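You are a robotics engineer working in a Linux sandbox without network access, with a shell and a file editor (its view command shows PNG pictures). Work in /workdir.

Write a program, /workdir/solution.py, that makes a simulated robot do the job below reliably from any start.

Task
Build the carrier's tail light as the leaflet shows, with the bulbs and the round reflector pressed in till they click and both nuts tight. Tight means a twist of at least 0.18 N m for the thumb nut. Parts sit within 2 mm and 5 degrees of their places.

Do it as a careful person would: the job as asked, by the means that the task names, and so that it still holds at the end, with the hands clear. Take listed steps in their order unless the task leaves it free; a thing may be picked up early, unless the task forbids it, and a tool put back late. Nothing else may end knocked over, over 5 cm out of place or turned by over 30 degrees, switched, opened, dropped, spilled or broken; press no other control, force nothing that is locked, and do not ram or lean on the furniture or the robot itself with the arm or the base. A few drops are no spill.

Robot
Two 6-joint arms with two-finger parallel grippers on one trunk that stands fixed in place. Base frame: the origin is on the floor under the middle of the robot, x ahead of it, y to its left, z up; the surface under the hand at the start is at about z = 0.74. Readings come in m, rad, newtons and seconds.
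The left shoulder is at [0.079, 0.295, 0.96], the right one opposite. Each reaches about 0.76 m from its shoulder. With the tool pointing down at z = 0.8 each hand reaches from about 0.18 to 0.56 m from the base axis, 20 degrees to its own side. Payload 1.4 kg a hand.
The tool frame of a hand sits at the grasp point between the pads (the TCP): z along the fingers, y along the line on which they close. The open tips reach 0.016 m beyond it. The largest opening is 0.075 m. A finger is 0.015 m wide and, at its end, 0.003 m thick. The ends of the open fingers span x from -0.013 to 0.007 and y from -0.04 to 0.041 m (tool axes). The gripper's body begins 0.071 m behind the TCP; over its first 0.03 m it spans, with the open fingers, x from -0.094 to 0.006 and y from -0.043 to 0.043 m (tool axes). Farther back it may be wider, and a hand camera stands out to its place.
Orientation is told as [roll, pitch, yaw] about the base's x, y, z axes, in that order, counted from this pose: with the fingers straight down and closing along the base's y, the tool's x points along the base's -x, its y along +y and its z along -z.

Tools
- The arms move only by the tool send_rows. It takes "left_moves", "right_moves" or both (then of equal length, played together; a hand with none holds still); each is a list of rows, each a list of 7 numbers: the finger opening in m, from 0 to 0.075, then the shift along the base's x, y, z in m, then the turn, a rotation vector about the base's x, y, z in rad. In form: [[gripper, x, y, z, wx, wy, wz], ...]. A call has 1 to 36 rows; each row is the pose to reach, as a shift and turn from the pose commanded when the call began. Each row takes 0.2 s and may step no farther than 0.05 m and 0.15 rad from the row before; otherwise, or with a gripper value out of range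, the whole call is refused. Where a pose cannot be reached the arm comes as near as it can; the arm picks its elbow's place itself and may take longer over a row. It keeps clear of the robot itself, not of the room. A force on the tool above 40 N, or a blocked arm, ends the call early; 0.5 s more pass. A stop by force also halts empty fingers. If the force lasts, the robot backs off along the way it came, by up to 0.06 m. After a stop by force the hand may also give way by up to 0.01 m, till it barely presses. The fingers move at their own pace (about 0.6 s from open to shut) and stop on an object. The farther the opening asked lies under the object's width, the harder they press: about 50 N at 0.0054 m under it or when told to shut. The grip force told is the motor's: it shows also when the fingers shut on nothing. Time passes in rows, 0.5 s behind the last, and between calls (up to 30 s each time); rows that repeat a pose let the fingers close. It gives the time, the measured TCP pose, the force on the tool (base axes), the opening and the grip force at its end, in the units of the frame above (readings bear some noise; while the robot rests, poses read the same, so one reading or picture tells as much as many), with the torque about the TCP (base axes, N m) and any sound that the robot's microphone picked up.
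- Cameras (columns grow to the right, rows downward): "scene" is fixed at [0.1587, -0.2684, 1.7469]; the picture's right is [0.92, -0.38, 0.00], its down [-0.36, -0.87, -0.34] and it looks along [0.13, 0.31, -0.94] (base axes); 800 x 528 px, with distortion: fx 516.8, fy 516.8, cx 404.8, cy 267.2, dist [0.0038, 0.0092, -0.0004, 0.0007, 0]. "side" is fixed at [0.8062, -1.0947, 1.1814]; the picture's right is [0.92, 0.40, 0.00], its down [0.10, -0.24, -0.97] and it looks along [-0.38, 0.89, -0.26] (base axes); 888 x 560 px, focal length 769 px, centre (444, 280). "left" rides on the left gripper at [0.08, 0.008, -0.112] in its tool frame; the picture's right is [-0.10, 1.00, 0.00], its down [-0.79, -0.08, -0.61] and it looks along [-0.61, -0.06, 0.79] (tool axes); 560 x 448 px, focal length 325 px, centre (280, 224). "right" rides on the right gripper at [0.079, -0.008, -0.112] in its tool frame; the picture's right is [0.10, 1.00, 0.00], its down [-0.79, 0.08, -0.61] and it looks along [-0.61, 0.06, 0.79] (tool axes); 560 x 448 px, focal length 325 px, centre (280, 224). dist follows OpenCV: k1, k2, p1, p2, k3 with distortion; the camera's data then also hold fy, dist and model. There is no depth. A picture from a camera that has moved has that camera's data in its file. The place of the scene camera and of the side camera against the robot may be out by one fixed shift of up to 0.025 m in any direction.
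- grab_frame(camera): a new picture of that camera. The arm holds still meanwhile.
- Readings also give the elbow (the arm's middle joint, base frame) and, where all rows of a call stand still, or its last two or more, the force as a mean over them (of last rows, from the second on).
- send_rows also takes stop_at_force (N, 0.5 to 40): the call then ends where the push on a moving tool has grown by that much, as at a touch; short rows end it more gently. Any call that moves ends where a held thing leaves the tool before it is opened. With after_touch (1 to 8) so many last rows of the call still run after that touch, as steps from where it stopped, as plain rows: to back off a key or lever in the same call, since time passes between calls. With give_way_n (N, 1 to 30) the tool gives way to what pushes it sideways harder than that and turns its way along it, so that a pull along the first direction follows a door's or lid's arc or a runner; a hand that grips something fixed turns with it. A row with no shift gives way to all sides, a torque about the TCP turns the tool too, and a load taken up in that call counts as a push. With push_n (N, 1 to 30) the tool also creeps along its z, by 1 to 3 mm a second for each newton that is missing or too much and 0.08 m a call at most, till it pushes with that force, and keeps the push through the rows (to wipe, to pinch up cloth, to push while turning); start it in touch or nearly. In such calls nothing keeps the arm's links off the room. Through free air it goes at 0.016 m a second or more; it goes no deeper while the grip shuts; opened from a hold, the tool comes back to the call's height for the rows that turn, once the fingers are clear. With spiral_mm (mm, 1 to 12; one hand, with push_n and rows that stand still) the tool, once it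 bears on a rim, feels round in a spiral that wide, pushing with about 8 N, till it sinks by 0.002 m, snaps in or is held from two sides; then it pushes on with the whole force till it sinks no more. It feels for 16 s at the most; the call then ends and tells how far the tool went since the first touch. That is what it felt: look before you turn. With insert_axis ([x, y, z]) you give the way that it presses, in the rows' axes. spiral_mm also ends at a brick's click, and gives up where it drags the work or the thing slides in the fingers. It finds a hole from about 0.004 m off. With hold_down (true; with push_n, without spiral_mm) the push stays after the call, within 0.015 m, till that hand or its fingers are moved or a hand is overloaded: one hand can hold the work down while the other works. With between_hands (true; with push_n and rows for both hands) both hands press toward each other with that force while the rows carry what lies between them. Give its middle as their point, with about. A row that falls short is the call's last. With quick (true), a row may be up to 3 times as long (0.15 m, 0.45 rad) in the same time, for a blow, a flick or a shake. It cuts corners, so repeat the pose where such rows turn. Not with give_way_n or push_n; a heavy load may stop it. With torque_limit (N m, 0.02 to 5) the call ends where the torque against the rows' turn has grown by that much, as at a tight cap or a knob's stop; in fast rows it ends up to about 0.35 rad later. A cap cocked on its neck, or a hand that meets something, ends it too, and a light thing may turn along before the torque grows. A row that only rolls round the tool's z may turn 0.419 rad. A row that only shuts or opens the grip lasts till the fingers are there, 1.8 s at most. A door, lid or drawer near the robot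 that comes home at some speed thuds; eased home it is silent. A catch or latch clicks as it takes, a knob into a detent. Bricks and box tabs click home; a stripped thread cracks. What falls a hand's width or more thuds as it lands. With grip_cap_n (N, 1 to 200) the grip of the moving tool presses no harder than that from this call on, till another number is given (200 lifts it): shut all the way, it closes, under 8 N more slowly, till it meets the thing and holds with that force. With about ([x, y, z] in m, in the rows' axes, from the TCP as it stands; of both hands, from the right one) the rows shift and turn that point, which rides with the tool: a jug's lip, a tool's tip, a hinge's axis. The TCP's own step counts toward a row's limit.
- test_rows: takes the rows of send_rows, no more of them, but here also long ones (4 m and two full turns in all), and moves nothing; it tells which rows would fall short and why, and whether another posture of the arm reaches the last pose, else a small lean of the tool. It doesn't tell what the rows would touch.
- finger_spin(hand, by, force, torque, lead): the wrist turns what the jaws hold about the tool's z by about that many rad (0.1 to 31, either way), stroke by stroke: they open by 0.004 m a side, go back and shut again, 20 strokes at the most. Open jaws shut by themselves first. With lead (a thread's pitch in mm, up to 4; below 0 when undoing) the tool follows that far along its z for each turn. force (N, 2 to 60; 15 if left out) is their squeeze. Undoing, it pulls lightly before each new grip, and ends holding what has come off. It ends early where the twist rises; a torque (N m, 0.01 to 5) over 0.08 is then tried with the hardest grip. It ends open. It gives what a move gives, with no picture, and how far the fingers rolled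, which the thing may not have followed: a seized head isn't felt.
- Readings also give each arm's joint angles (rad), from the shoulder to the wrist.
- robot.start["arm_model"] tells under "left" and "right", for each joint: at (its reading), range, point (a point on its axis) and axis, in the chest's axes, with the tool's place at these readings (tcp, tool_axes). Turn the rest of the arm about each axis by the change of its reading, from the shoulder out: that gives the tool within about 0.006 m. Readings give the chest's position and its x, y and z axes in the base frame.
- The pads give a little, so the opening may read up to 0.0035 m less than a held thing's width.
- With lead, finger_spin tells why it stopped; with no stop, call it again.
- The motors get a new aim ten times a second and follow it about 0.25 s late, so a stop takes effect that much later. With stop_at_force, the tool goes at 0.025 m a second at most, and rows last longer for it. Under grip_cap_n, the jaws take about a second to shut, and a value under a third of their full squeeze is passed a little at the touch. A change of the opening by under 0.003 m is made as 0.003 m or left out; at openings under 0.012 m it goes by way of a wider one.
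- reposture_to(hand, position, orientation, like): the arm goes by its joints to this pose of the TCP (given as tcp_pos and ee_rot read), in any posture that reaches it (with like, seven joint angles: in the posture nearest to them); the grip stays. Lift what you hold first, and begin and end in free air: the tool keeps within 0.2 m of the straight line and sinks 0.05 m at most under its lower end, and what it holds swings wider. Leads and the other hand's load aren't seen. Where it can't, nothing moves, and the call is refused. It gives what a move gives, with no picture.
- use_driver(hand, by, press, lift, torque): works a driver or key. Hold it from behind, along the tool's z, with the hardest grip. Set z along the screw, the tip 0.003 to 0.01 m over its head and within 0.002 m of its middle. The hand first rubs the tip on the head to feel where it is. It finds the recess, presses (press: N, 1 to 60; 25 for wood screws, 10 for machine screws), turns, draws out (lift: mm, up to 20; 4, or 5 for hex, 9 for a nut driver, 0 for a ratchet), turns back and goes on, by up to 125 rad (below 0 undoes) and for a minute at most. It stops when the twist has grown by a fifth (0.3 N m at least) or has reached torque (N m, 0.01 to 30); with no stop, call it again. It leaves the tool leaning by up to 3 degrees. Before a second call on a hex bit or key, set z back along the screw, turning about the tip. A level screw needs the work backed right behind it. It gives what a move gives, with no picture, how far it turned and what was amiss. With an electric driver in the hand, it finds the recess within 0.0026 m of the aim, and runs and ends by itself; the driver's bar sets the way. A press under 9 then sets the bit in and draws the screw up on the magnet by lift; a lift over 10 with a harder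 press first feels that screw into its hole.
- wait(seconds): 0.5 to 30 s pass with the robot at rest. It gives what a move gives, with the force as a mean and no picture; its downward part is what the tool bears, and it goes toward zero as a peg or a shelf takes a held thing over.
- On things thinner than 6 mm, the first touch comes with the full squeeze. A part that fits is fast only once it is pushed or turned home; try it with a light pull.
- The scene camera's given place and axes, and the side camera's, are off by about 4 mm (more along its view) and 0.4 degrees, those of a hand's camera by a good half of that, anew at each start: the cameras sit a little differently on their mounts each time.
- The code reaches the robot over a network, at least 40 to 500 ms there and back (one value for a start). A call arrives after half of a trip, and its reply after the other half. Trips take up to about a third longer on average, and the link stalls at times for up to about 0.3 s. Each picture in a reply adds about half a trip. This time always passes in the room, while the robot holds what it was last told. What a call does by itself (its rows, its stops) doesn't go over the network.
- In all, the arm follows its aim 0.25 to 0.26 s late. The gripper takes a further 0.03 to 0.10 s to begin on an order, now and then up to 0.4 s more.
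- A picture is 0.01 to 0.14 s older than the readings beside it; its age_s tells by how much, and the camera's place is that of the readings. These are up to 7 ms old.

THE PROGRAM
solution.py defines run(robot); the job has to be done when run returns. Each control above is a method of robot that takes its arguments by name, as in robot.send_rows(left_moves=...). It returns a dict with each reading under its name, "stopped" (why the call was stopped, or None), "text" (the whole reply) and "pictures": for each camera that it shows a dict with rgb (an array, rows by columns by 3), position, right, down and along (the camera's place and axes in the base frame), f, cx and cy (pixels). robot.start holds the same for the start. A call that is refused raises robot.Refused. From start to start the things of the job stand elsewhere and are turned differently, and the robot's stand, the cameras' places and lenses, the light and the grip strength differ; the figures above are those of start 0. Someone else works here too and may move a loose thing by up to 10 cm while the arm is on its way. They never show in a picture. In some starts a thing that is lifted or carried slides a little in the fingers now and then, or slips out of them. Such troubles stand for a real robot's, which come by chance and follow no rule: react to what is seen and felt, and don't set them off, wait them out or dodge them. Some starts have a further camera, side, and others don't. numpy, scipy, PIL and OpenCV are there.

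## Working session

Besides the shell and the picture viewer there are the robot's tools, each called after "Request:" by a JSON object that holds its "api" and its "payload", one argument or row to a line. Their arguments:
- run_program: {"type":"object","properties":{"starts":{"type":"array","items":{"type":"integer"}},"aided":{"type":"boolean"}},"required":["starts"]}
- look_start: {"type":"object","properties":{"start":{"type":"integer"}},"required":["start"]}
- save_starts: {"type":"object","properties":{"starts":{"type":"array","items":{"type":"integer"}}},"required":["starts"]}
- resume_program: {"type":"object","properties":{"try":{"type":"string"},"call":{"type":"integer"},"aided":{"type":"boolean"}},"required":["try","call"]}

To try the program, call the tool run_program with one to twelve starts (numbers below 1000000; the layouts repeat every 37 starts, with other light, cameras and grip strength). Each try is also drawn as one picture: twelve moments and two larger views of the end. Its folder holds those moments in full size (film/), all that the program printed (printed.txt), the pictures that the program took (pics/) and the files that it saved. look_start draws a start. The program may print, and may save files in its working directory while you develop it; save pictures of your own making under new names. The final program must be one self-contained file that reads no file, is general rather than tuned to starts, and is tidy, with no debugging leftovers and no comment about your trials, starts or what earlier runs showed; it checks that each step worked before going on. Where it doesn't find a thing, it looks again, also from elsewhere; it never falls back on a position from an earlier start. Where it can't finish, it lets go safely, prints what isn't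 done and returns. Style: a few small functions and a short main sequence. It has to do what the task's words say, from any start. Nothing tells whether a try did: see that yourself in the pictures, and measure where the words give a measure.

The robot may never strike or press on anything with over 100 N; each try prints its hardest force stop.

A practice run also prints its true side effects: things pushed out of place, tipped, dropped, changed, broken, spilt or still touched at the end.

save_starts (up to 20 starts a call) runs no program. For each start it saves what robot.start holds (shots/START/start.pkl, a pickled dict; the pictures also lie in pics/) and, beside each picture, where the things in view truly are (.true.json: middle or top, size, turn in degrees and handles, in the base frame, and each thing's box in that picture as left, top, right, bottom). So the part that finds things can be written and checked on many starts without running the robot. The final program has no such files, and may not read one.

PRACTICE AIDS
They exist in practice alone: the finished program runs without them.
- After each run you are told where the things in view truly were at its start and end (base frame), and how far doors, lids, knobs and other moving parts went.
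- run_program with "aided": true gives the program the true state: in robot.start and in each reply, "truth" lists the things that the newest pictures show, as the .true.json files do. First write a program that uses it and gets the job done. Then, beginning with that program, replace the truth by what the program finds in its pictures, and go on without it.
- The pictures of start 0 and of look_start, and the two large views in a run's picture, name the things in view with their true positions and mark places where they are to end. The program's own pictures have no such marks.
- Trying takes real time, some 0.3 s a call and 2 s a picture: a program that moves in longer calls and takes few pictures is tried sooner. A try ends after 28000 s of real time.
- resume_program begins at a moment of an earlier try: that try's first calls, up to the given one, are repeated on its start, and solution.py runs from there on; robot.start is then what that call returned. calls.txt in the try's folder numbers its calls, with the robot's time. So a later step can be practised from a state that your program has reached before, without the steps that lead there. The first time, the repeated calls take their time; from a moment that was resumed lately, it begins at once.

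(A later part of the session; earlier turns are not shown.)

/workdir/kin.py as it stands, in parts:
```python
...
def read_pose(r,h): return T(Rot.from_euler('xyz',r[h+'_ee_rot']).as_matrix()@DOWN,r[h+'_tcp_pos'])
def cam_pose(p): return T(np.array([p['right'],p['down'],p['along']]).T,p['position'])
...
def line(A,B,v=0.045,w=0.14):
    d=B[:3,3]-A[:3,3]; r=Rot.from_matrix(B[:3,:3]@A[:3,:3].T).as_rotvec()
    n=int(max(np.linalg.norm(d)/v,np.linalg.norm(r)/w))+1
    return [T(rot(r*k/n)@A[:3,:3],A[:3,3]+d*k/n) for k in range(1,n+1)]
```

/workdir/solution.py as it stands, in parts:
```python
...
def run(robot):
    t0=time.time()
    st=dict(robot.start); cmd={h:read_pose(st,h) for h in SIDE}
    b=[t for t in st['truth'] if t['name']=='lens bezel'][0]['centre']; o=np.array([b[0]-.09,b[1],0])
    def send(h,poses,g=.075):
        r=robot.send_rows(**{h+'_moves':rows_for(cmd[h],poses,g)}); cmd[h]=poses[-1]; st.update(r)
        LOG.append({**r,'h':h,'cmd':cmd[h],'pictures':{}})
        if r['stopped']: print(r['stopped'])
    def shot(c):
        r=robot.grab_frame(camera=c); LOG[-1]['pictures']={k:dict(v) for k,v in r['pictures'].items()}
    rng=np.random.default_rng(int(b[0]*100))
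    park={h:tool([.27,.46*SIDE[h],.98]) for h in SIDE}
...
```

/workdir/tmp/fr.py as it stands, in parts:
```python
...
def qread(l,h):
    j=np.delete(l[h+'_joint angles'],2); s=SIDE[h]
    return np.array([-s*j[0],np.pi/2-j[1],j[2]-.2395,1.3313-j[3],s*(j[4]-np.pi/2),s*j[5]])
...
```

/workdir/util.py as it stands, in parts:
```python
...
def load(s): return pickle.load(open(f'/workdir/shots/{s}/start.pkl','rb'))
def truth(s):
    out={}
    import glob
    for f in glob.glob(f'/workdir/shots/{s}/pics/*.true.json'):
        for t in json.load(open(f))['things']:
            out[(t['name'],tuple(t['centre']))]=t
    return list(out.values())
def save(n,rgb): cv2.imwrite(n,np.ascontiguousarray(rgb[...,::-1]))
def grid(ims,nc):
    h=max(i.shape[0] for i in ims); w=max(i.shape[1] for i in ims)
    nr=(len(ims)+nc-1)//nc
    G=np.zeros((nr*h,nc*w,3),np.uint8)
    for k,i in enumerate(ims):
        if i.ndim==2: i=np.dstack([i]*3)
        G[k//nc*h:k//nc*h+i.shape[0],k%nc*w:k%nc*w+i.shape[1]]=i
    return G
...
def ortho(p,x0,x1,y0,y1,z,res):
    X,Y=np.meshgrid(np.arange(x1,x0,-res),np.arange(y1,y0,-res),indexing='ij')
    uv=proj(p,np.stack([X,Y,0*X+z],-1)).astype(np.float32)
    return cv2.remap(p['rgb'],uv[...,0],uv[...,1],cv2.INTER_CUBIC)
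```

```bash
cd /workdir; cat > tmp/fr2.py <<'E'
from tmp.fr import *
for s,h in ((0,'left'),(36,'right')):
    L=[l for l in pickle.load(open(f'runs/004_start{s}/log.pkl','rb')) if l['h']==h]
    for k,l in enumerate(L):
        if k%3 and not (27<k<42 and s==36): continue
        M=read_pose(l,h); C=l['cmd']
        print(k,round(l['clock'],1),(C-M)[:3,3]*1e3,Rot.from_matrix(C[:3,:3]@M[:3,:3].T).as_rotvec()*1e3,(ik(C,h)-qread(l,h))*1e3,np.array(l[h+'_contact_force']),np.array(l[h+'_ft_torque'])*100)
E
./py tmp/fr2.py
```

```text
0 1.9 [1.9 1.  0.7] [-9. -3. -2.] [  3.3  -8.  -12.5  -6.1  -9.2  -5.3] [-4.3 -4.5 -3.1] [11. -1.  9.]
3 11.1 [0.  1.1 0.4] [-5.2  8.5  4.6] [ 4.6 -6.8 -8.4 -9.5 -5.  -1.1] [-6.8 -1.1 -0.2] [ 3. -8. -8.]
6 19.5 [-3.8  0.2  0.7] [  6.3  -3.6 -28.3] [-14.5  12.9  19.9   5.9  12.9  -9.5] [ 4.  -2.4 -0.3] [ 1. -2.  5.]
9 25.9 [-3.   0.2  1.1] [ 13.5   7.  -23.8] [ -9.    8.1  13.8  -2.6  16.8 -10.6] [-9.6  0.3 -0.3] [ -5. -11.   5.]
12 33.2 [-1.8  3.3 -2.2] [ -7.8  19.  -14.4] [  9.5 -18.7 -18.  -19.3  -4.8 -24.9] [ 6.4  1.4 -1. ] [-6.  7. -3.]
15 42.5 [-3.6 -2.6  0.2] [  1.4 -13.9 -14. ] [-12.8   9.4  15.3  14.2   9.   -4. ] [-7.6  7.7 -2.4] [ 6. -2. -4.]
18 47.8 [-1.1  4.2  1.4] [  4.3 -11.9 -18.4] [ -1.3  21.   26.   10.5  13.5 -18.2] [-7.4  3.8  0.1] [  0. -10.   2.]
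21 56.3 [-3.4 -2.1 -0.8] [ 20.    3.1 -21.4] [-19.4  -4.9  -0.   -7.2  14.3  -3.7] [-0.7  0.9 -0.8] [8. 2. 6.]
24 63.1 [-4.2 -1.3 -2. ] [  5.4   1.8 -19.9] [-11.1   5.3  16.2   5.    7.2  -9.7] [-9.4  0.8  0.2] [ 8. -7. -2.]
27 70.2 [-3.1 -0.3  1.4] [  7.   -1.9 -21. ] [ -9.   11.1   8.9  -1.8   6.8 -12. ] [ 3.6 -3.6  0.2] [ 9. -2.  9.]
30 73.1 [-2.8  0.   0.8] [  7.1  -0.4 -21.7] [ -6.9   8.8   6.8  -3.4   7.2 -15. ] [ 1.4 -0.8 -0.6] [2. 3. 3.]
33 76.7 [-1.4 -0.6 -1.1] [ 17.4   2.5 -17.2] [-11.7  -5.1   0.   -2.6  16.7  -5.5] [-1.7 -0.2  1.4] [ 4.  2. -3.]
36 79.6 [-2.6 -2.9  0.8] [ 13.3  -6.3 -22.6] [-19.6  10.    9.9   2.7  13.9  -2.6] [1.8 0.7 0. ] [-1.  2.  0.]
39 83.2 [-2.4 -1.7  1.5] [ 13.2  -3.2 -20.3] [-15.3   8.8   6.3  -1.7  12.3  -3.6] [-0.2 -0.4 -0.6] [ 5. -1. -1.]
42 86.1 [-2.9 -1.3 -2.1] [ 18.3   7.5 -12.9] [-14.9  -5.    3.8  -2.5  15.4   2.7] [-1.3  0.1 -0.1] [-3. -1. -3.]
45 89.8 [-2.6 -0.1  0.7] [ 19.    4.3 -15.3] [-12.5   1.1  -1.2 -11.8  16.6  -4.3] [-2.6  0.8  0.2] [-1.  1. -4.]
48 92.6 [-2.8 -1.4 -0. ] [ 13.9  -1.7 -19.2] [-14.4   6.8   7.8   0.3  13.   -4.7] [ 1.9 -0.4  0.1] [-1.  1.  0.]
51 96.3 [-2.3 -1.4 -1.2] [ 21.2   9.5 -22. ] [-16.7  -8.7  -5.5 -10.   15.7  -6.5] [-2.2  1.5  0.1] [-4.  0. -3.]
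54 99.2 [-2.  -2.7  0.8] [ 15.2  -2.  -15.9] [-18.2   3.9   1.6  -2.9  14.8   1.2] [ 7.7 -1.2 -0.8] [ 2. -2. -4.]
57 102.9 [-3.  -1.8 -1.4] [ 17.2   3.2 -16.7] [-16.8   0.2   6.   -0.1  14.5  -1.7] [0.2 0.1 0.7] [ 0.  5. -1.]
0 3.0 [ 0.8 -0.8  0.3] [ 5. -0.  2.] [-3.3 -7.  -9.5 -4.1  5.2  5.3] [-1.2  2.  -1.9] [-6.  0. -5.]
3 97.0 [-1.2  0.1 -1.9] [ 4.3  0.5 -5.4] [-1.2  0.3  8.3  7.   3.8 -4.4] [-1.8 -0.2 -0.3] [ 1.  5. 10.]
6 104.0 [2.8 2.3 0.8] [-2.  -1.9 -3.1] [  2.9 -13.5 -24.2 -13.4  -0.5  -5. ] [-5.7 -3.7 -0.1] [ 9. -7.  5.]
9 111.0 [ 0.8  0.8 -1.1] [ 0.2  6.3 -8.4] [ -1.6  -8.9 -10.6  -7.2   3.4  -7.3] [-3.5 -2.1 -1. ] [-4. -5. -7.]
12 118.1 [ 0.8  0.4 -2.1] [-1.9  8.5  4.5] [ -1.5 -12.5 -12.3  -6.8   5.    5.4] [-2.3 -0.5  1. ] [-2.  3. -9.]
15 125.3 [-0.5  0.8  1.4] [3.1 6.4 1.4] [-0.9 -2.3 -7.8 -9.2  6.5  0.9] [ 5.6  4.1 -0.3] [ -5.  -3. -10.]
18 131.9 [-0.7  0.4  0.6] [ 7.5  1.4 -5. ] [-2.2  3.9  2.8  1.5  7.2 -4. ] [ 4.6  1.3 -1.4] [-8.  3.  9.]
21 138.8 [-0.7  0.5  0.3] [ 4.9  5.8 -6.3] [-1.5 -1.3  1.3 -0.4  5.2 -5. ] [-3.   0.1  0.7] [-8. -5.  7.]
24 146.4 [-0.9 -0.7  1.5] [ 0.8 -3.3 -2.5] [ 1.4  8.6  5.9  0.2 -3.2 -2.8] [ 3.4  0.9 -0.9] [-6.  7. 13.]
27 153.2 [2.9 0.2 0.6] [-2.  3.  5.] [ -0.  -12.9 -20.1 -10.8   0.2   5. ] [-2.9 -0.5  1.4] [ 0. -1. -8.]
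28 154.0 [ 2.3 -0.3 -0.5] [0.3 6.6 3.3] [ -2.4 -15.4 -17.5 -10.5   2.8   6.7] [-1.8 -0.8 -0.1] [ 2. -4. -4.]
29 154.8 [ 1.9 -0.2  1.1] [-2.6 -1.8  2.7] [ -0.6  -3.3 -10.5  -6.5  -2.3   2.3] [ 2.8  1.4 -0.4] [ 2.  0. -7.]
30 155.6 [ 3.  -1.   0.1] [-5.2  1.6  1.7] [ -3.1 -10.4 -15.1  -6.5  -3.    3.8] [-7.4 -1.7 -1. ] [ 2.  1. -4.]
31 156.4 [-0.   0.9 -1.3] [ 3.4  4.3 -0.1] [ 0.5 -7.  -3.2 -2.6  3.9 -0.6] [-3.4  0.2  1.3] [-5.  7. -9.]
32 157.2 [ 0.3  0.2 -1.7] [ 3.9  4.5 -0.5] [-1.6 -8.1 -2.9 -0.9  4.4  3. ] [-0.3  1.3  1.6] [-4.  0.  2.]
33 158.8 [ 0.3  0.3 -1.7] [ 3.9  4.5 -0.5] [-1.6 -8.1 -2.9 -0.9  4.4  3. ] [-0.7  0.   0.1] [-3.  0. -6.]
34 159.5 [-0.2  0.9  0.3] [3.6 4.9 4.9] [ 0.3 -2.7 -3.7 -4.9  3.8  2.6] [ 2.   0.2 -0.1] [-3.  1.  1.]
35 160.3 [1.3 1.6 1.4] [2.9 6.5 3.8] [  2.8 -11.3 -19.6 -15.9   3.9   1. ] [-2.3 -2.3 -3.5] [ 2. -8.  5.]
36 161.1 [0.6 2.1 1.6] [ 3.7 -0.4  0.2] [ 4.1  0.6 -6.9 -4.9  3.  -3.9] [ 4.4  0.7 -0.1] [-5.  5.  5.]
37 161.9 [1.7 1.8 2.7] [4.5 0.1 1.7] [  2.8  -2.8 -15.9 -10.9   4.5   0.8] [ 0.4 -0.8 -0.1] [ 1. -2.  6.]
38 162.7 [2.1 0.4 3.8] [ 4.3 -2.3  3.4] [ -1.4   1.4 -13.6 -10.5   3.9   4.7] [ 0.9 -0.3 -1.1] [-3. -1. -3.]
39 164.2 [1.8 0.5 3.6] [ 4.3 -2.3  5.4] [  0.6   1.4 -13.6 -10.5   3.9   4.7] [ 0.  -0.3 -1. ] [ 0. -4. -3.]
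40 165.0 [-0.7  0.3  0.9] [ 1.  -0.4  1.1] [ 0.6  5.   2.2 -0.9  0.8  0.5] [5.3 2.6 0.1] [-2. -4.  1.]
41 165.8 [ 1.5 -0.5  0.1] [ 0.4  4.3 -1.4] [-2.4 -6.9 -9.4 -6.8  2.   1. ] [-6.9  0.2 -0.2] [-10.   1.  -7.]
42 166.6 [-0.3 -0.6 -1.7] [ 1.   6.7 -1. ] [-2.2 -5.9  0.3 -0.5  2.1  3.4] [-4.6 -0.2  0.7] [-4.  5. -7.]
45 169.8 [1.4 0.2 0.6] [-1.8 -1.6  4.6] [ 0.8 -2.4 -8.1 -3.3 -3.3  3.7] [-1.2  2.1 -0.8] [ 1.  0. -7.]
48 172.1 [ 0.4 -0.8  1.6] [ 2.4 -4.6 -1.1] [-3.8  7.4  0.3 -2.   2.   2.7] [3.1 0.7 0.2] [1. 0. 1.]
51 175.3 [ 0.3 -0.2  1.7] [-4.  -5.6  3.9] [ 3.   5.9 -1.5 -2.9 -5.4  1.7] [ 1.4  1.2 -0.8] [8. 3. 0.]
54 177.6 [-0.1 -0.6  0.1] [-5.4  0.2  4.8] [ 2.3 -0.6 -0.9 -3.7 -5.3  3.2] [1.4 0.3 0. ] [4. 5. 1.]
57 180.8 [-0.3  0.3  0.2] [ 2.1 -2.5  2.2] [1.1 3.8 2.5 1.1 1.4 2.9] [ 1.9  0.6 -1. ] [-2.  4. -2.]
```

```bash
cd /workdir; cat > tmp/o.py <<'E'
from util import *
# median of aligned top views, to read off the board's layout
acc=[];ref=None
for s in [30]+list(range(40)):
    d=load(s); b=[t for t in truth(s) if t['name']=='lens bezel'][0]['centre']
    x,y=b[0]-.09,b[1]
    im=ortho(d['pictures']['scene'],x-.23,x+.15,y-.36,y+.36,.752,.0005).astype(np.float32)
    g=cv2.GaussianBlur(im[...,0]-im[...,2],(0,0),2)
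    if ref is None: ref=g
    r=cv2.matchTemplate(g,ref[60:-60,60:-60],cv2.TM_CCOEFF_NORMED); _,v,_,l=cv2.minMaxLoc(r)
    acc.append((np.array(l)-60,im))
m=np.mean([a for a,_ in acc],0); print(m, np.std([a for a,_ in acc],0))
S=[]
for a,im in acc:
    w=cv2.warpAffine(im,np.float32([[1,0,m[0]-a[0]],[0,1,m[1]-a[1]]]),im.shape[1::-1]); S.append((w*150/np.median(w[480:560,400:1000],(0,1))*[1.2,1,.75]).clip(0,255).astype(np.uint8))
M=np.median(np.array(S),0).astype(np.uint8)
for k in range(-35,36,5):
    u=int((.36-k/100)/.0005); cv2.line(M,(u,0),(u,12),(0,255,255)); cv2.putText(M,str(k),(u,25),0,.45,(0,255,255))
for k in range(-20,15,5):
    u=int((.15-k/100)/.0005); cv2.line(M,(0,u),(12,u),(0,255,255)); cv2.putText(M,str(k),(14,u),0,.45,(0,255,255))
save('tmp/a.png',M)
E
./py tmp/o.py
```

```text
[19.73170732  9.68292683] [20.89231903 24.21190901]
```

View /workdir/tmp/a.png

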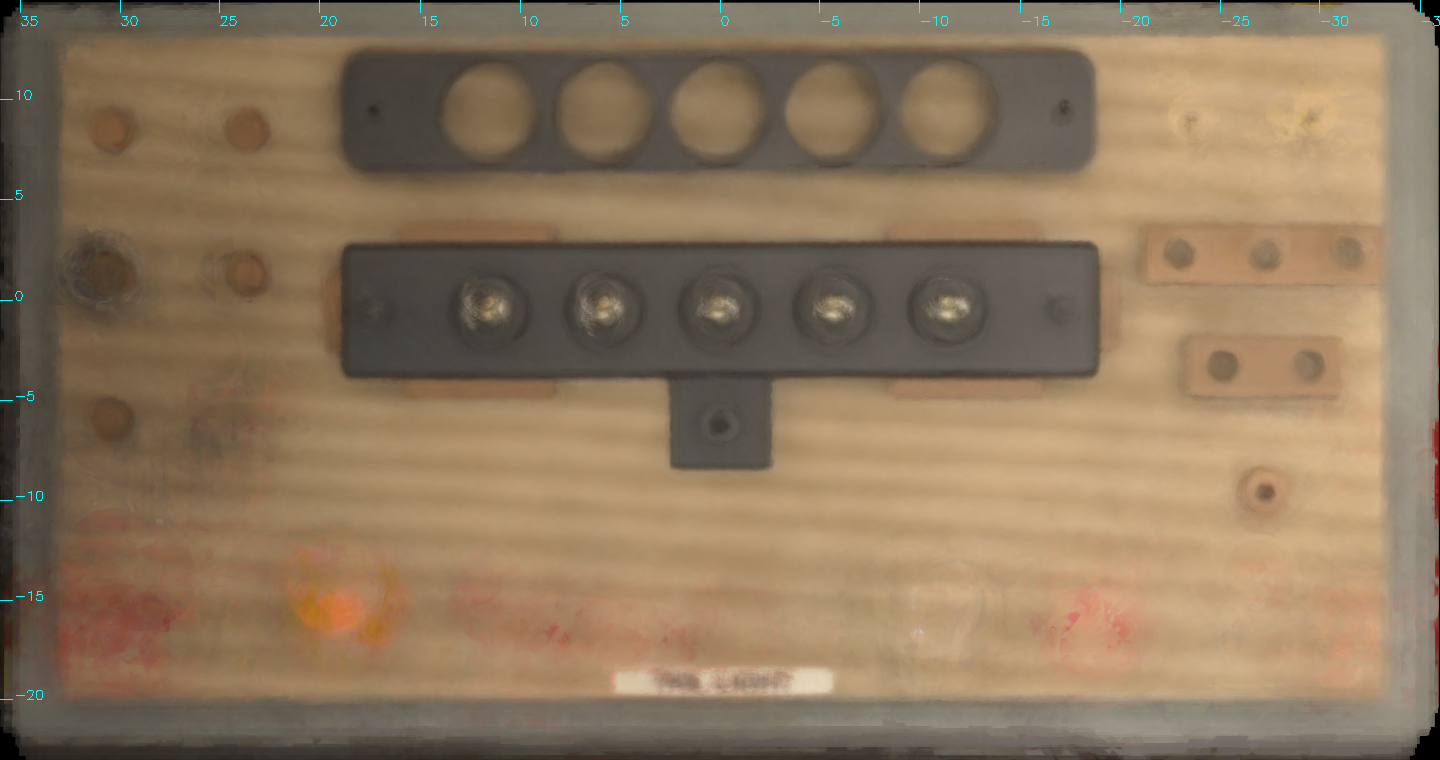

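```bash
cd /workdir; cat > ba.py <<'E'
"""offline: edge model of the board with named dimensions, pose fitting and bundle adjustment"""
from util import *; from kin import *
Z=.749
P0=dict(bx0=-.195,bx1=.137,by=.33,hx=.033,hy=.188,hz=.763,boss_r=.02,boss_z=.766,so=.0102,si=.0075,sz=.777,pitch=.057,
 stud_y=.171,stud_r=.0024,stud_z=.788,col_r=.008,col_z=.765,tx=-.079,ty=.025,tz=.754,tbx=-.058,tb_r=.0085,tb_i=.004,tb_z=.762,
 cx0=.034,cx1=.043,cy0=.083,cy1=.161,cz=.754,ey0=.189,ey1=.198,ex=.02,
 r1x=.028,r2x=-.027,rhx=.0145,r1y=-.268,r1h=.06,r2y=-.268,r2h=.039,rz=.758,rr=.0075,rp=.042,
 px0=.091,px1=.019,px2=-.053,py0=.302,py1=.234,pr=.0105,pz=.752,stx=-.091,sty=-.271,st_r=.01,st_i=.004,st_z=.758,
 lx0=-.193,lx1=-.18,ly=.055,zx=.098,zhx=.029,zhy=.183,zz=.768,zz0=.759,zr=.024,zs=.003,zy=0.)
UP=np.array([0,0,1.])
def seg(a,b,n1,n2,step=.005,r=0):
    a,b=np.array(a,float),np.array(b,float); n=SEGN.setdefault(len(SEGK),max(2,int(np.linalg.norm(b-a)/step))); SEGK.append(0)
    t=(np.arange(n)+.5)/n
    return np.c_[a+t[:,None]*(b-a),np.tile(np.r_[(b-a)/np.linalg.norm(b-a),n1,n2,r],(n,1))]
SEGN={};SEGK=[]
def ring(c,r,out=1,n=24,up=1):
    a=(np.arange(n)+.5)*2*np.pi/n; e=np.c_[np.cos(a),np.sin(a),0*a]
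    return np.c_[c+r*e,-e[:,1],e[:,0],0*a,np.tile(UP*up,(n,1)),e*out,0*a]
def rect(x0,x1,y0,y1,z,r=0,cut=.002,skip=(),foot=False):
    L=[]
    for k,(a,b,n) in enumerate([((x0+r,y0+cut),(x0+r,y1-cut),(-1,0,0)),((x1-r,y0+cut),(x1-r,y1-cut),(1,0,0)),((x0+cut,y0+r),(x1-cut,y0+r),(0,-1,0)),((x0+cut,y1-r),(x1-cut,y1-r),(0,1,0))]):
        if k not in skip: L.append(seg((*a,z-r),(*b,z-r),n if foot else UP,n,r=r))
    return np.vstack(L)
def model(p):
    SEGK.clear()
    from types import SimpleNamespace; g=SimpleNamespace(**p); E=[];B=[];C=[]
    def add(name,e): E.append((name,e))
    add('board',rect(g.bx0,g.bx1,-g.by,g.by,Z))
    add('housing',rect(-g.hx,g.hx,-g.hy,g.hy,g.hz,r=.003,cut=.006)); B.append((-g.hx+.001,g.hx-.001,-g.hy+.001,g.hy-.001,Z,g.hz-.001))
    for k in range(-2,3):
        y=k*g.pitch
        add('boss',ring([0,y,g.boss_z],g.boss_r,n=32)); add('so',ring([0,y,g.sz],g.so)); add('si',ring([0,y,g.sz],g.si,-1)); C.append((0,y,g.so,Z,g.sz))
    for s in (1,-1):
        add('collar',ring([0,s*g.stud_y,g.col_z],g.col_r,n=16)); add('stud',ring([0,s*g.stud_y,g.stud_z],g.stud_r,n=8)); C.append((0,s*g.stud_y,g.stud_r,Z,g.stud_z))
        for t in (1,-1):
            x=sorted([t*g.cx0,t*g.cx1]); y=sorted([s*g.cy0,s*g.cy1]); add('cleat',rect(*x,*y,g.cz,skip=[(1-t)//2])); B.append((*x,*y,Z,g.cz))
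        y=sorted([s*g.ey0,s*g.ey1]); add('cleat',rect(-g.ex,g.ex,*y,g.cz,skip=[2+(1-s)//2]))
        add('zs',ring([g.zx,g.zy+s*g.stud_y,g.zz],g.zs,-1,n=10))
    add('tab',rect(g.tx,-g.hx,-g.ty,g.ty,g.tz,r=.002,cut=.004,skip=[1])); add('tb',ring([g.tbx,0,g.tb_z],g.tb_r,n=16)); add('tbi',ring([g.tbx,0,g.tb_z],g.tb_i,-1,n=12))
    for x,y,h,ks in ((g.r1x,g.r1y,g.r1h,(-1,0,1)),(g.r2x,g.r2y,g.r2h,(-.5,.5))):
        add('rack',rect(x-g.rhx,x+g.rhx,y-h,y+h,g.rz)); B.append((x-g.rhx,x+g.rhx,y-h,y+h,Z,g.rz))
        for k in ks: add('hole',ring([x,y+k*g.rp,g.rz],g.rr,-1,n=16))
    for x,y in ((g.px0,g.py0),(g.px0,g.py1),(g.px1,g.py0),(g.px1,g.py1),(g.px2,g.py0)): add('peg',ring([x,y,g.pz],g.pr,n=20))
    add('stand',ring([g.stx,g.sty,g.st_z],g.st_r,n=20)); add('stand',ring([g.stx,g.sty,g.st_z],g.st_i,-1,n=10))
    add('label',rect(g.lx0,g.lx1,-g.ly,g.ly,Z+.0003))
    add('bezel',rect(g.zx-g.zhx,g.zx+g.zhx,g.zy-g.zhy,g.zy+g.zhy,g.zz,cut=.012)); add('bezel0',rect(g.zx-g.zhx,g.zx+g.zhx,g.zy-g.zhy,g.zy+g.zhy,g.zz0,cut=.012,foot=True))
    B.append((g.zx-g.zhx,g.zx+g.zhx,g.zy-g.zhy,g.zy+g.zhy,g.zz0,g.zz))
    for k in range(-2,3): add('zr',ring([g.zx,g.zy+k*g.pitch,g.zz],g.zr,-1,n=32))
    return np.vstack([e for _,e in E]),np.concatenate([[n]*len(e) for n,e in E]),np.array(B),np.array(C)
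def contour(E,eye):
    P=E[:,:3]; v=eye-P; v/=np.linalg.norm(v,axis=1)[:,None]
    a,b=(v*E[:,6:9]).sum(1),(v*E[:,9:12]).sum(1)
    n=np.cross(E[:,3:6],v); n/=np.linalg.norm(n,axis=1)[:,None]; n*=np.sign((n*(E[:,6:9]+E[:,9:12])).sum(1))[:,None]
    foot=(E[:,6:9]*E[:,9:12]).sum(1)>.9
    vis=np.where(foot,a>.1,(a>.05)&(b<-.0))
    return P+n*E[:,12:],vis,(a>0)&(b>0)
def hidden(P,eye,B,C):
    d=eye-P; d/=np.linalg.norm(d,axis=1)[:,None]; P=P+d*.0015
    t0=(B[None,:,0::2]-P[:,None])/d[:,None]; t1=(B[None,:,1::2]-P[:,None])/d[:,None]
    a=np.minimum(t0,t1).max(2); b=np.maximum(t0,t1).min(2); h=((b>a+.001)&(b>0)).any(1)
    o=P[:,None,:2]-C[None,:,:2]; dd=(d[:,:2]**2).sum(1)[:,None]; m=-(o*d[:,None,:2]).sum(2)/dd; q=m*m-((o*o).sum(2)-C[:,2]**2)/dd; w=np.sqrt(np.maximum(q,0))
    a=np.maximum(m-w,np.maximum((C[:,3]-P[:,2:])/d[:,2:],0)); b=np.minimum(m+w,(C[:,4]-P[:,2:])/d[:,2:])
    return h|(b>a+.0005).any(1)
MASK={'left':[(288,281),(235,350),(62,518),(170,650),(170,672),(717,672),(830,520),(795,475),(680,375),(615,325),(556,257),(548,270),(575,495),(432,512),(432,575),(300,578),(301,305)],
'right':[(303,262),(235,350),(115,435),(62,510),(130,620),(160,672),(660,672),(760,505),(615,345),(552,283),(540,305),(545,555),(420,555),(420,495),(280,490),(307,290)]}
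class View:
    def __init__(s,pic,h):
        s.rgb=pic['rgb']; s.f=pic['f']; s.c=np.array([pic['cx'],pic['cy']])-.5; s.h=h
        s.im=cv2.GaussianBlur(s.rgb.astype(np.float32),(0,0),.8)
        m=np.zeros(s.rgb.shape[:2],np.uint8); cv2.fillPoly(m,[(np.array(MASK[h])/1.5).astype(np.int32)],1); s.mask=cv2.dilate(m,np.ones((21,21))); s.mask[:4]=s.mask[-4:]=s.mask[:,:4]=s.mask[:,-4:]=1
    def uv(s,P):
        c=(P-s.pose[:3,3])@s.pose[:3,:3]; return s.f*c[...,:2]/np.maximum(c[...,2:],1e-3)+s.c
    def free(s,uv):
        i=np.clip(np.round(uv).astype(int),0,[559,447]); return s.mask[i[:,1],i[:,0]]==0
def profile(v,uv,n,reach,step=.5):
    k=np.arange(-reach-1,reach+1.01,step); t=n[:,::-1]*[1,-1]; S=0
    for o in (-1.5,0,1.5):
        q=(uv[:,None]+k[None,:,None]*n[:,None]+o*t[:,None]).astype(np.float32)
        S=S+cv2.remap(v.im,q[...,0],q[...,1],cv2.INTER_CUBIC,borderMode=cv2.BORDER_REPLICATE)/3
    d=int(1/step); G=np.linalg.norm(S[:,2*d:]-S[:,:-2*d],axis=2)
    return k[d:-d],G
def match(v,E,B,C,reach,tall=None,crease=()):
    eye=v.pose[:3,3]; P,vis,cr=contour(E,eye); vis|=cr&crease; uv=v.uv(P); vis&=v.free(uv)
    i=np.flatnonzero(vis); i=i[~hidden(P[i],eye,B,C if tall is None else np.vstack([C,tall]))]
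    t=v.uv(P[i]+E[i,3:6]*1e-4)-uv[i]; t/=np.linalg.norm(t,axis=1)[:,None]; n=t[:,::-1]*[1,-1]
    if len(i)==0: return i,uv[i],n,np.zeros(0)
    k,G=profile(v,uv[i],n,reach)
    pk=(G[:,1:-1]>=G[:,:-2])&(G[:,1:-1]>G[:,2:]); sc=pk*np.sqrt(G[:,1:-1])*np.exp(-.5*(k[1:-1]/(reach*.7))**2); j=sc.argmax(1)+1; r=np.arange(len(i))
    a,b,c=G[r,j-1],G[r,j],G[r,j+1]; off=k[j]+.25*(a-c)/np.minimum(a-2*b+c,-1e-6)
    w=np.clip((b-10)/50,0,1)*(sc.max(1)>0)
    return i,uv[i]+np.clip(off,-reach,reach)[:,None]*n,n,w
def jpose(v,P,n):
    c=(P-v.pose[:3,3])@v.pose[:3,:3]; g=v.f/c[:,2:]*np.c_[n,-(n*c[:,:2]).sum(1)/c[:,2]]; g=g@v.pose[:3,:3].T
    return g,np.c_[-g,-np.cross(P-v.pose[:3,3],g)]
def nudge(M,d): return T(rot(d[3:])@M[:3,:3],M[:3,3]+d[:3])
def coarse(v,E,B,C,tall,R=50):
    g=cv2.GaussianBlur(v.im,(0,0),1.5); gx=cv2.Sobel(g,-1,1,0)/8; gy=cv2.Sobel(g,-1,0,1)/8
    maps=[np.pad(cv2.GaussianBlur(np.minimum(np.linalg.norm(gx*np.cos(a)+gy*np.sin(a),axis=2),10)-np.minimum(np.linalg.norm(gy*np.cos(a)-gx*np.sin(a),axis=2),10),(0,0),2)*(1-v.mask),R) for a in np.arange(12)*np.pi/12]
    M=v.pose; best=(-1e9,)
    for roll in np.radians(np.arange(-6,6.1,2)):
      for dz in (-.012,0,.012):
        v.pose=nudge(M,np.r_[M[:3,2]*dz,M[:3,2]*roll]); eye=v.pose[:3,3]; P,vis,_=contour(E,eye); uv=v.uv(P); i=np.flatnonzero(vis&(uv>0).all(1)&(uv<[559,447]).all(1)); i=i[~hidden(P[i],eye,B,C)]
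        t=v.uv(P[i]+E[i,3:6]*1e-4)-uv[i]; b=np.round((np.arctan2(t[:,1],t[:,0])+np.pi/2)/np.pi*12).astype(int)%12; S=0
        for (x,y),k,w in zip(uv[i].round().astype(int),b,np.linalg.norm(t,axis=1)): S=S+maps[k][y:y+2*R+1:2,x:x+2*R+1:2]
        if len(i) and S.max()>best[0]:
            y,x=np.array(np.unravel_index(S.argmax(),S.shape))*2-R; best=(S.max(),nudge(v.pose,np.r_[0,0,0,v.pose[:3,:3]@[y/v.f/1.1,-x/v.f/1.1,0]]))
    v.pose=best[1]
def track(v,E,B,C,tall,crease,reaches=(12,8,6,4,3,2,2)):
    for reach in reaches:
        i,q,n,w=match(v,E,B,C,reach,tall,crease)
        for it in range(4):
            P=contour(E[i],v.pose[:3,3])[0]; r=((q-v.uv(P))*n).sum(1); W=w/(1+(r/(reach*.3))**2); J=jpose(v,P,n)[1]
            v.pose=nudge(v.pose,np.linalg.solve(J.T*W@J+np.diag([1e5]*3+[1e3]*3),J.T@(W*r)))
    return (w*(np.abs(r)<1)).sum(),len(i)
def draw(v,E,B,C,crease,s=1.5):
    im=cv2.resize(v.rgb,None,fx=s,fy=s,interpolation=cv2.INTER_CUBIC); i,q,n,w=match(v,E,B,C,3,None,crease)
    for u in (v.uv(contour(E[i],v.pose[:3,3])[0])+.5)*s-.5: cv2.circle(im,tuple((u*8).round().astype(int)),9,(0,255,0),-1,cv2.LINE_AA,3)
    return im
def views(path,s):
    L=pickle.load(open(path,'rb')); tr=truth(s); b=[t for t in tr if t['name']=='lens bezel'][0]['centre']; o=np.array([b[0]-.098,b[1],0]); V=[]
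    tall=np.array([[*(t['centre'][:2]-o[:2]),max(t['size'][:2])*(.55 if t['tilt']<5 else 1),Z,t['foot_top_z'][1]] for t in tr if t['name']!='lens bezel'])
    for l in L:
        for h,p in l['pictures'].items():
            if h in SIDE:
                v=View(p,h); v.read=cam_pose(p); v.read[:3,:3]=Rot.from_matrix(v.read[:3,:3]).as_matrix(); v.pose=T(p=-o)@v.read; v.o=o; v.l=l; v.tall=tall; v.s=s; V.append(v)
    return V
E
cat > tmp/b1.py <<'E'
from ba import *
np.set_printoptions(precision=1,suppress=True,linewidth=180)
E,N,B,C=model(P0); cr=np.isin(N,['so','si','peg','hole','zs','label','rack','cleat'])
V=views('runs/004_start0/log.pkl',0); ims=[]
for v in V[::5]:
    coarse(v,E,B,C,v.tall); sc=track(v,E,B,C,v.tall,cr); D=np.linalg.inv(v.read)@T(p=v.o)@v.pose
    print(v.h,sc,D[:3,3]*1e3,np.degrees(Rot.from_matrix(D[:3,:3]).as_rotvec())); ims.append(draw(v,E,B,C,cr,1))
save('tmp/a.png',grid(ims[:9],3))
E
time ./py tmp/b1.py
```

```text
left (np.float32(542.46375), 832) [-5.   0.5 -3.3] [ 0.4  1.3 -3.2]
left (np.float32(250.69745), 439) [ 2.6  3.8 -1.2] [ 2.2  1.7 -2.5]
left (np.float32(197.84523), 317) [-2.8  7.1  8.1] [ 0.5  2.2 -1.2]
left (np.float32(272.00153), 485) [-3.1 -2.2 -5. ] [ 2.2  0.7 -3.1]
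left (np.float32(351.4633), 610) [ 2.7 -2.2  0.7] [ 1.1  1.8 -1.6]
left (np.float32(273.28162), 524) [3.3 0.9 6. ] [ 0.8  1.9 -1.1]
right (np.float32(452.71747), 798) [-10.1   0.4   2.8] [ 0.6 -1.1 -2.1]
right (np.float32(410.6608), 761) [-9.6  6.7 -4.3] [ 1.5 -1.  -0.2]
right (np.float32(419.71326), 733) [-7.6  3.2 -1.5] [ 0.7 -0.8 -1. ]
right (np.float32(409.8828), 674) [-9.1 -0.9 -8. ] [1.6 0.8 0.2]
right (np.float32(262.99725), 487) [-9.9 -4.5 -8.1] [ 2.1  0.8 -0.2]
real	0m5.594s
user	0m4.711s
sys	0m0.786s
```

View /workdir/tmp/a.png

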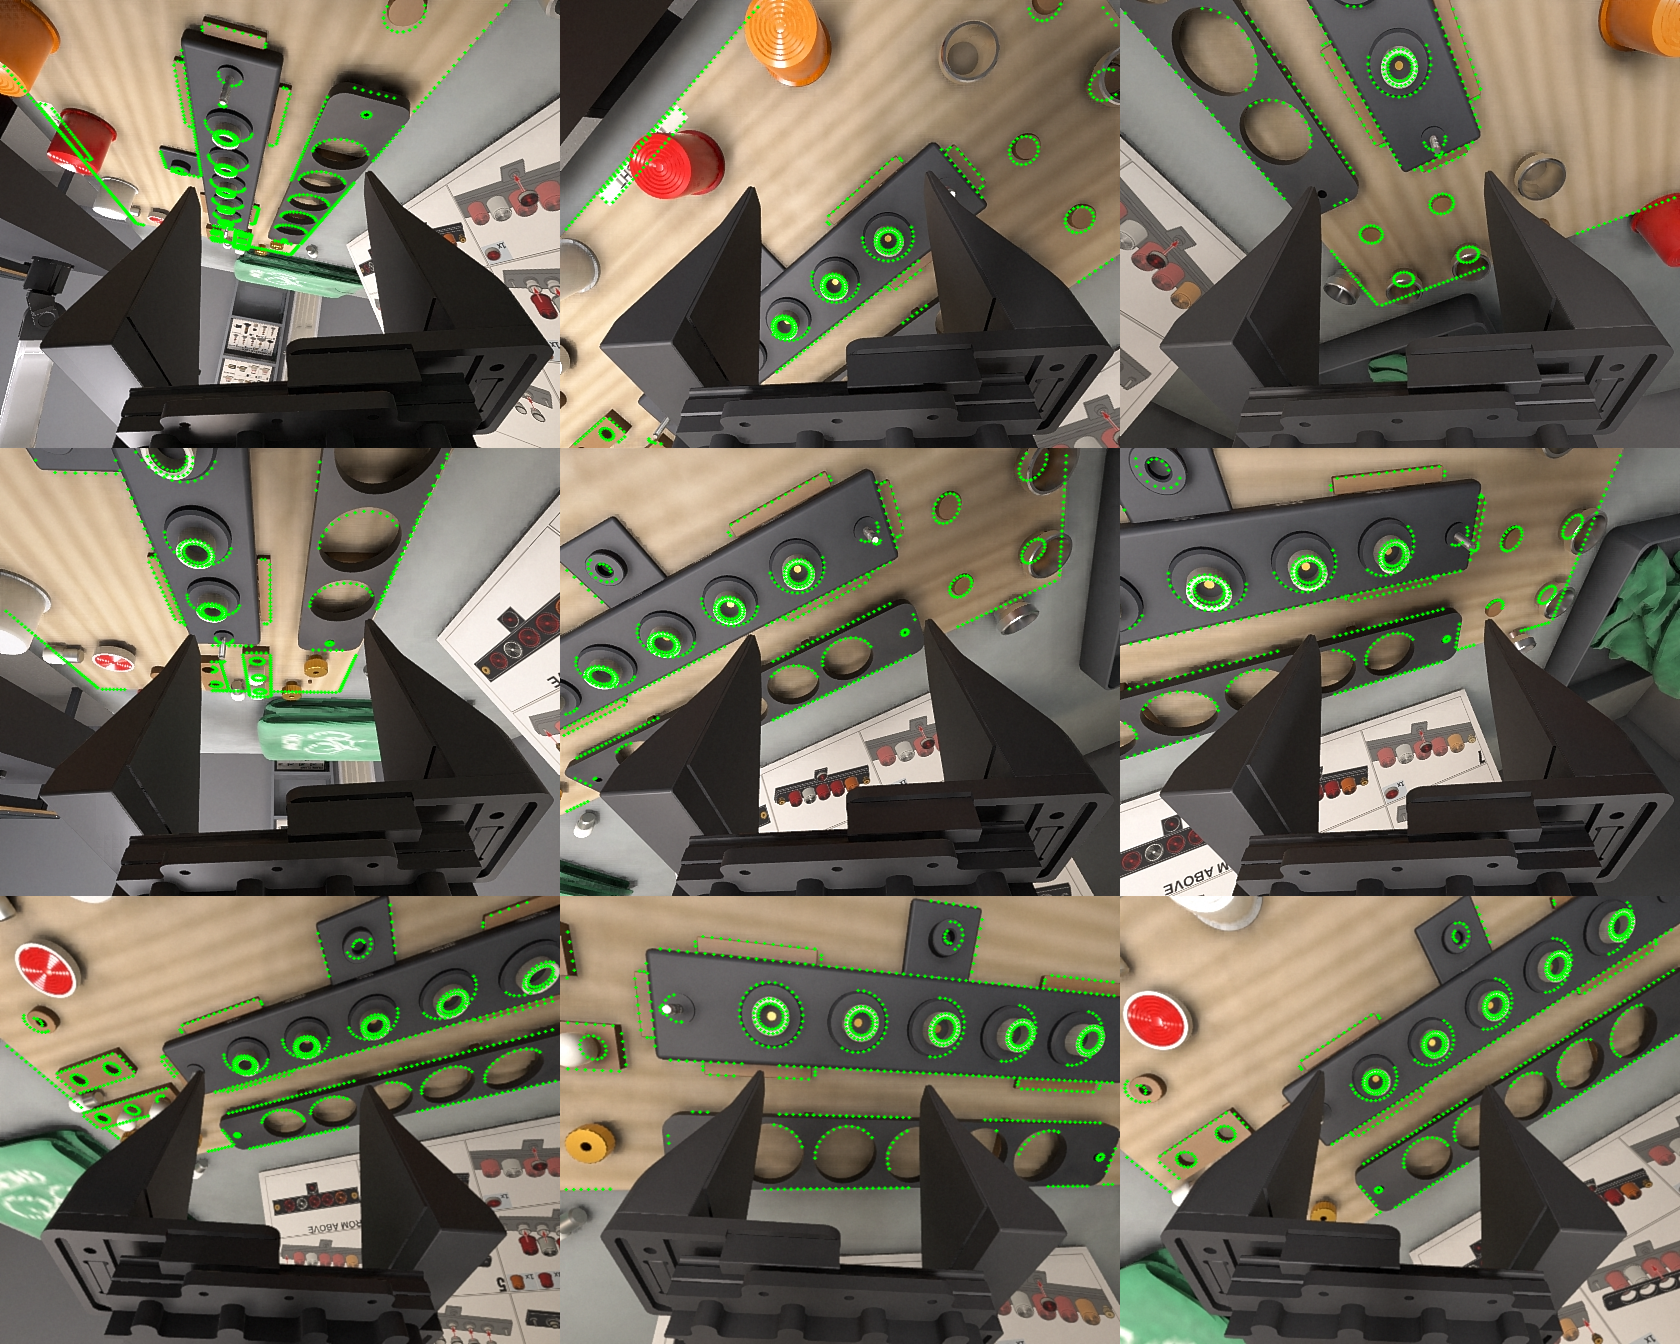

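```bash
cd /workdir; cat > tmp/b2.py <<'E'
from ba import *
np.set_printoptions(precision=1,suppress=True,linewidth=180)
p=dict(P0); E,N,B,C=model(p); cr=np.isin(N,['so','si','peg','hole','zs','label','rack','cleat'])
V=views('runs/004_start0/log.pkl',0)+views('runs/004_start36/log.pkl',36)+views('runs/004_start33/log.pkl',33)
for v in V: coarse(v,E,B,C,v.tall); v.sc=track(v,E,B,C,v.tall,cr)
print(np.array([v.sc[0]/max(v.sc[1],1)*100 for v in V]).astype(int))
V=[v for v in V if v.sc[0]/max(v.sc[1],1)>.25]
K=list(p); fixed={'zhy':.183,'zz':.768,'rp':.042,'py0':.302,'py1':.234,'zy':0,'r1y':-.268,'r2y':-.268}
for reach in (7,7,6,5,5,4,4,3,3,3,2,2,2,2):
    E,N,B,C=model(p); dE=np.array([(model({**p,k:p[k]+1e-5})[0]-E)[:,:3]/1e-5 for k in K])
    H=np.diag([3e8 if k in fixed else 1e5 for k in K]); g=np.diag(H)*np.array([fixed.get(k,p[k])-p[k] for k in K]); back=[]; res=[]
    for v in V:
        i,q,n,w=match(v,E,B,C,reach,v.tall,cr); P=contour(E[i],v.pose[:3,3])[0]; r=((q-v.uv(P))*n).sum(1); W=w/(1+(r/(reach*.35))**2)
        G,J=jpose(v,P,n); S=np.einsum('knj,nj->nk',dE[:,i],G); A=np.linalg.inv(J.T*W@J+np.diag([1e4]*3+[1e2]*3)); X=J.T*W@S; b=J.T@(W*r)
        H+=S.T*W@S-X.T@A@X; g+=S.T@(W*r)-X.T@A@b; back.append((A,X,b)); res.append((N[i],r,w))
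    d=np.linalg.solve(H,g)
    for k,x in zip(K,d): p[k]+=x
    for v,(A,X,b) in zip(V,back): v.pose=nudge(v.pose,A@(b-X@d))
n,r,w=map(np.concatenate,zip(*res))
print({k:round(float(x),4) for k,x in p.items()})
for k in np.unique(n): m=(n==k)&(w>.3); print(k,m.sum(),round(m.sum()/(n==k).sum(),2),np.median(np.abs(r[m])).round(2),end='; ')
pickle.dump((p,[(v.s,v.h,v.read,v.pose,v.o,{k:x for k,x in v.l.items() if k!='pictures'}) for v in V]),open('tmp/ba.pkl','wb'))
E,N,B,C=model(p); save('tmp/a.png',grid([draw(V[k],E,B,C,cr,2)[:620] for k in (20,25,35,43)],2))
E
time ./py tmp/b2.py
```

```text
[65 63 67 23 59 57 53 59 59 65 62 86 53 66 56 56 60 54 50 58 57 65 50 65 59 52 51 53 37 56 56 42 54 55 46 53 45 59 56 56 57 40 50 58 57 60 49 52 55 55 54 59 62 57 49 49 52 44 56
 60 28 48 59 46 56 52 61 53 57 61 39 53 59 53 60 52 27 54 52 63 62 53 56 41 59 53 50 57 57 58 49 45 17 52 52 52 60 54 53 48 47 42 54 55 53 51 54 52 53 55 58 60 63 52 52 48 49 50
 51 61 63 64 19 59 54 52 58 61 54 21 56 51 28 58 62 56 56 59 53 60 41 55 60 61 52 68 63 44 57 58 57 46 53 56 52 50]
{'bx0': -0.1923, 'bx1': 0.1361, 'by': 0.3292, 'hx': 0.0329, 'hy': 0.1858, 'hz': 0.7626, 'boss_r': 0.0181, 'boss_z': 0.7675, 'so': 0.011, 'si': 0.0077, 'sz': 0.7804, 'pitch': 0.0559, 'stud_y': 0.1679, 'stud_r': 0.002, 'stud_z': 0.7868, 'col_r': 0.0012, 'col_z': 0.7746, 'tx': -0.0789, 'ty': 0.025, 'tz': 0.7549, 'tbx': -0.057, 'tb_r': 0.0045, 'tb_i': 0.0045, 'tb_z': 0.7635, 'cx0': 0.034, 'cx1': 0.0425, 'cy0': 0.0841, 'cy1': 0.1575, 'cz': 0.7536, 'ey0': 0.189, 'ey1': 0.1957, 'ex': 0.0193, 'r1x': 0.027, 'r2x': -0.028, 'rhx': 0.0142, 'r1y': -0.2679, 'r1h': 0.0593, 'r2y': -0.2679, 'r2h': 0.0382, 'rz': 0.759, 'rr': 0.0077, 'rp': 0.042, 'px0': 0.0901, 'px1': 0.0182, 'px2': -0.0538, 'py0': 0.302, 'py1': 0.234, 'pr': 0.0104, 'pz':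 0.7501, 'stx': -0.0931, 'sty': -0.2696, 'st_r': 0.0078, 'st_i': 0.0026, 'st_z': 0.758, 'lx0': -0.1907, 'lx1': -0.1773, 'ly': 0.055, 'zx': 0.0969, 'zhx': 0.029, 'zhy': 0.1833, 'zz': 0.768, 'zz0': 0.7593, 'zr': 0.0242, 'zs': 0.0033, 'zy': 0.0}
bezel 4802 0.98 0.06; bezel0 3653 0.67 0.1; board 5309 0.83 0.12; boss 2158 0.43 0.25; cleat 5687 0.81 0.36; collar 36 0.88 0.25; hole 2761 0.93 0.17; housing 7003 0.97 0.09; label 593 0.99 0.2; peg 2339 0.86 0.38; rack 3769 0.89 0.09; si 10309 0.98 0.19; so 10352 0.98 0.15; stand 448 0.63 0.63; stud 507 0.88 0.18; tab 865 0.97 0.1; tb 765 0.97 0.38; tbi 560 0.96 0.36; zr 4567 0.81 0.1; zs 1193 0.92 0.14; 
real	1m15.219s
user	1m8.595s
sys	0m6.504s
```

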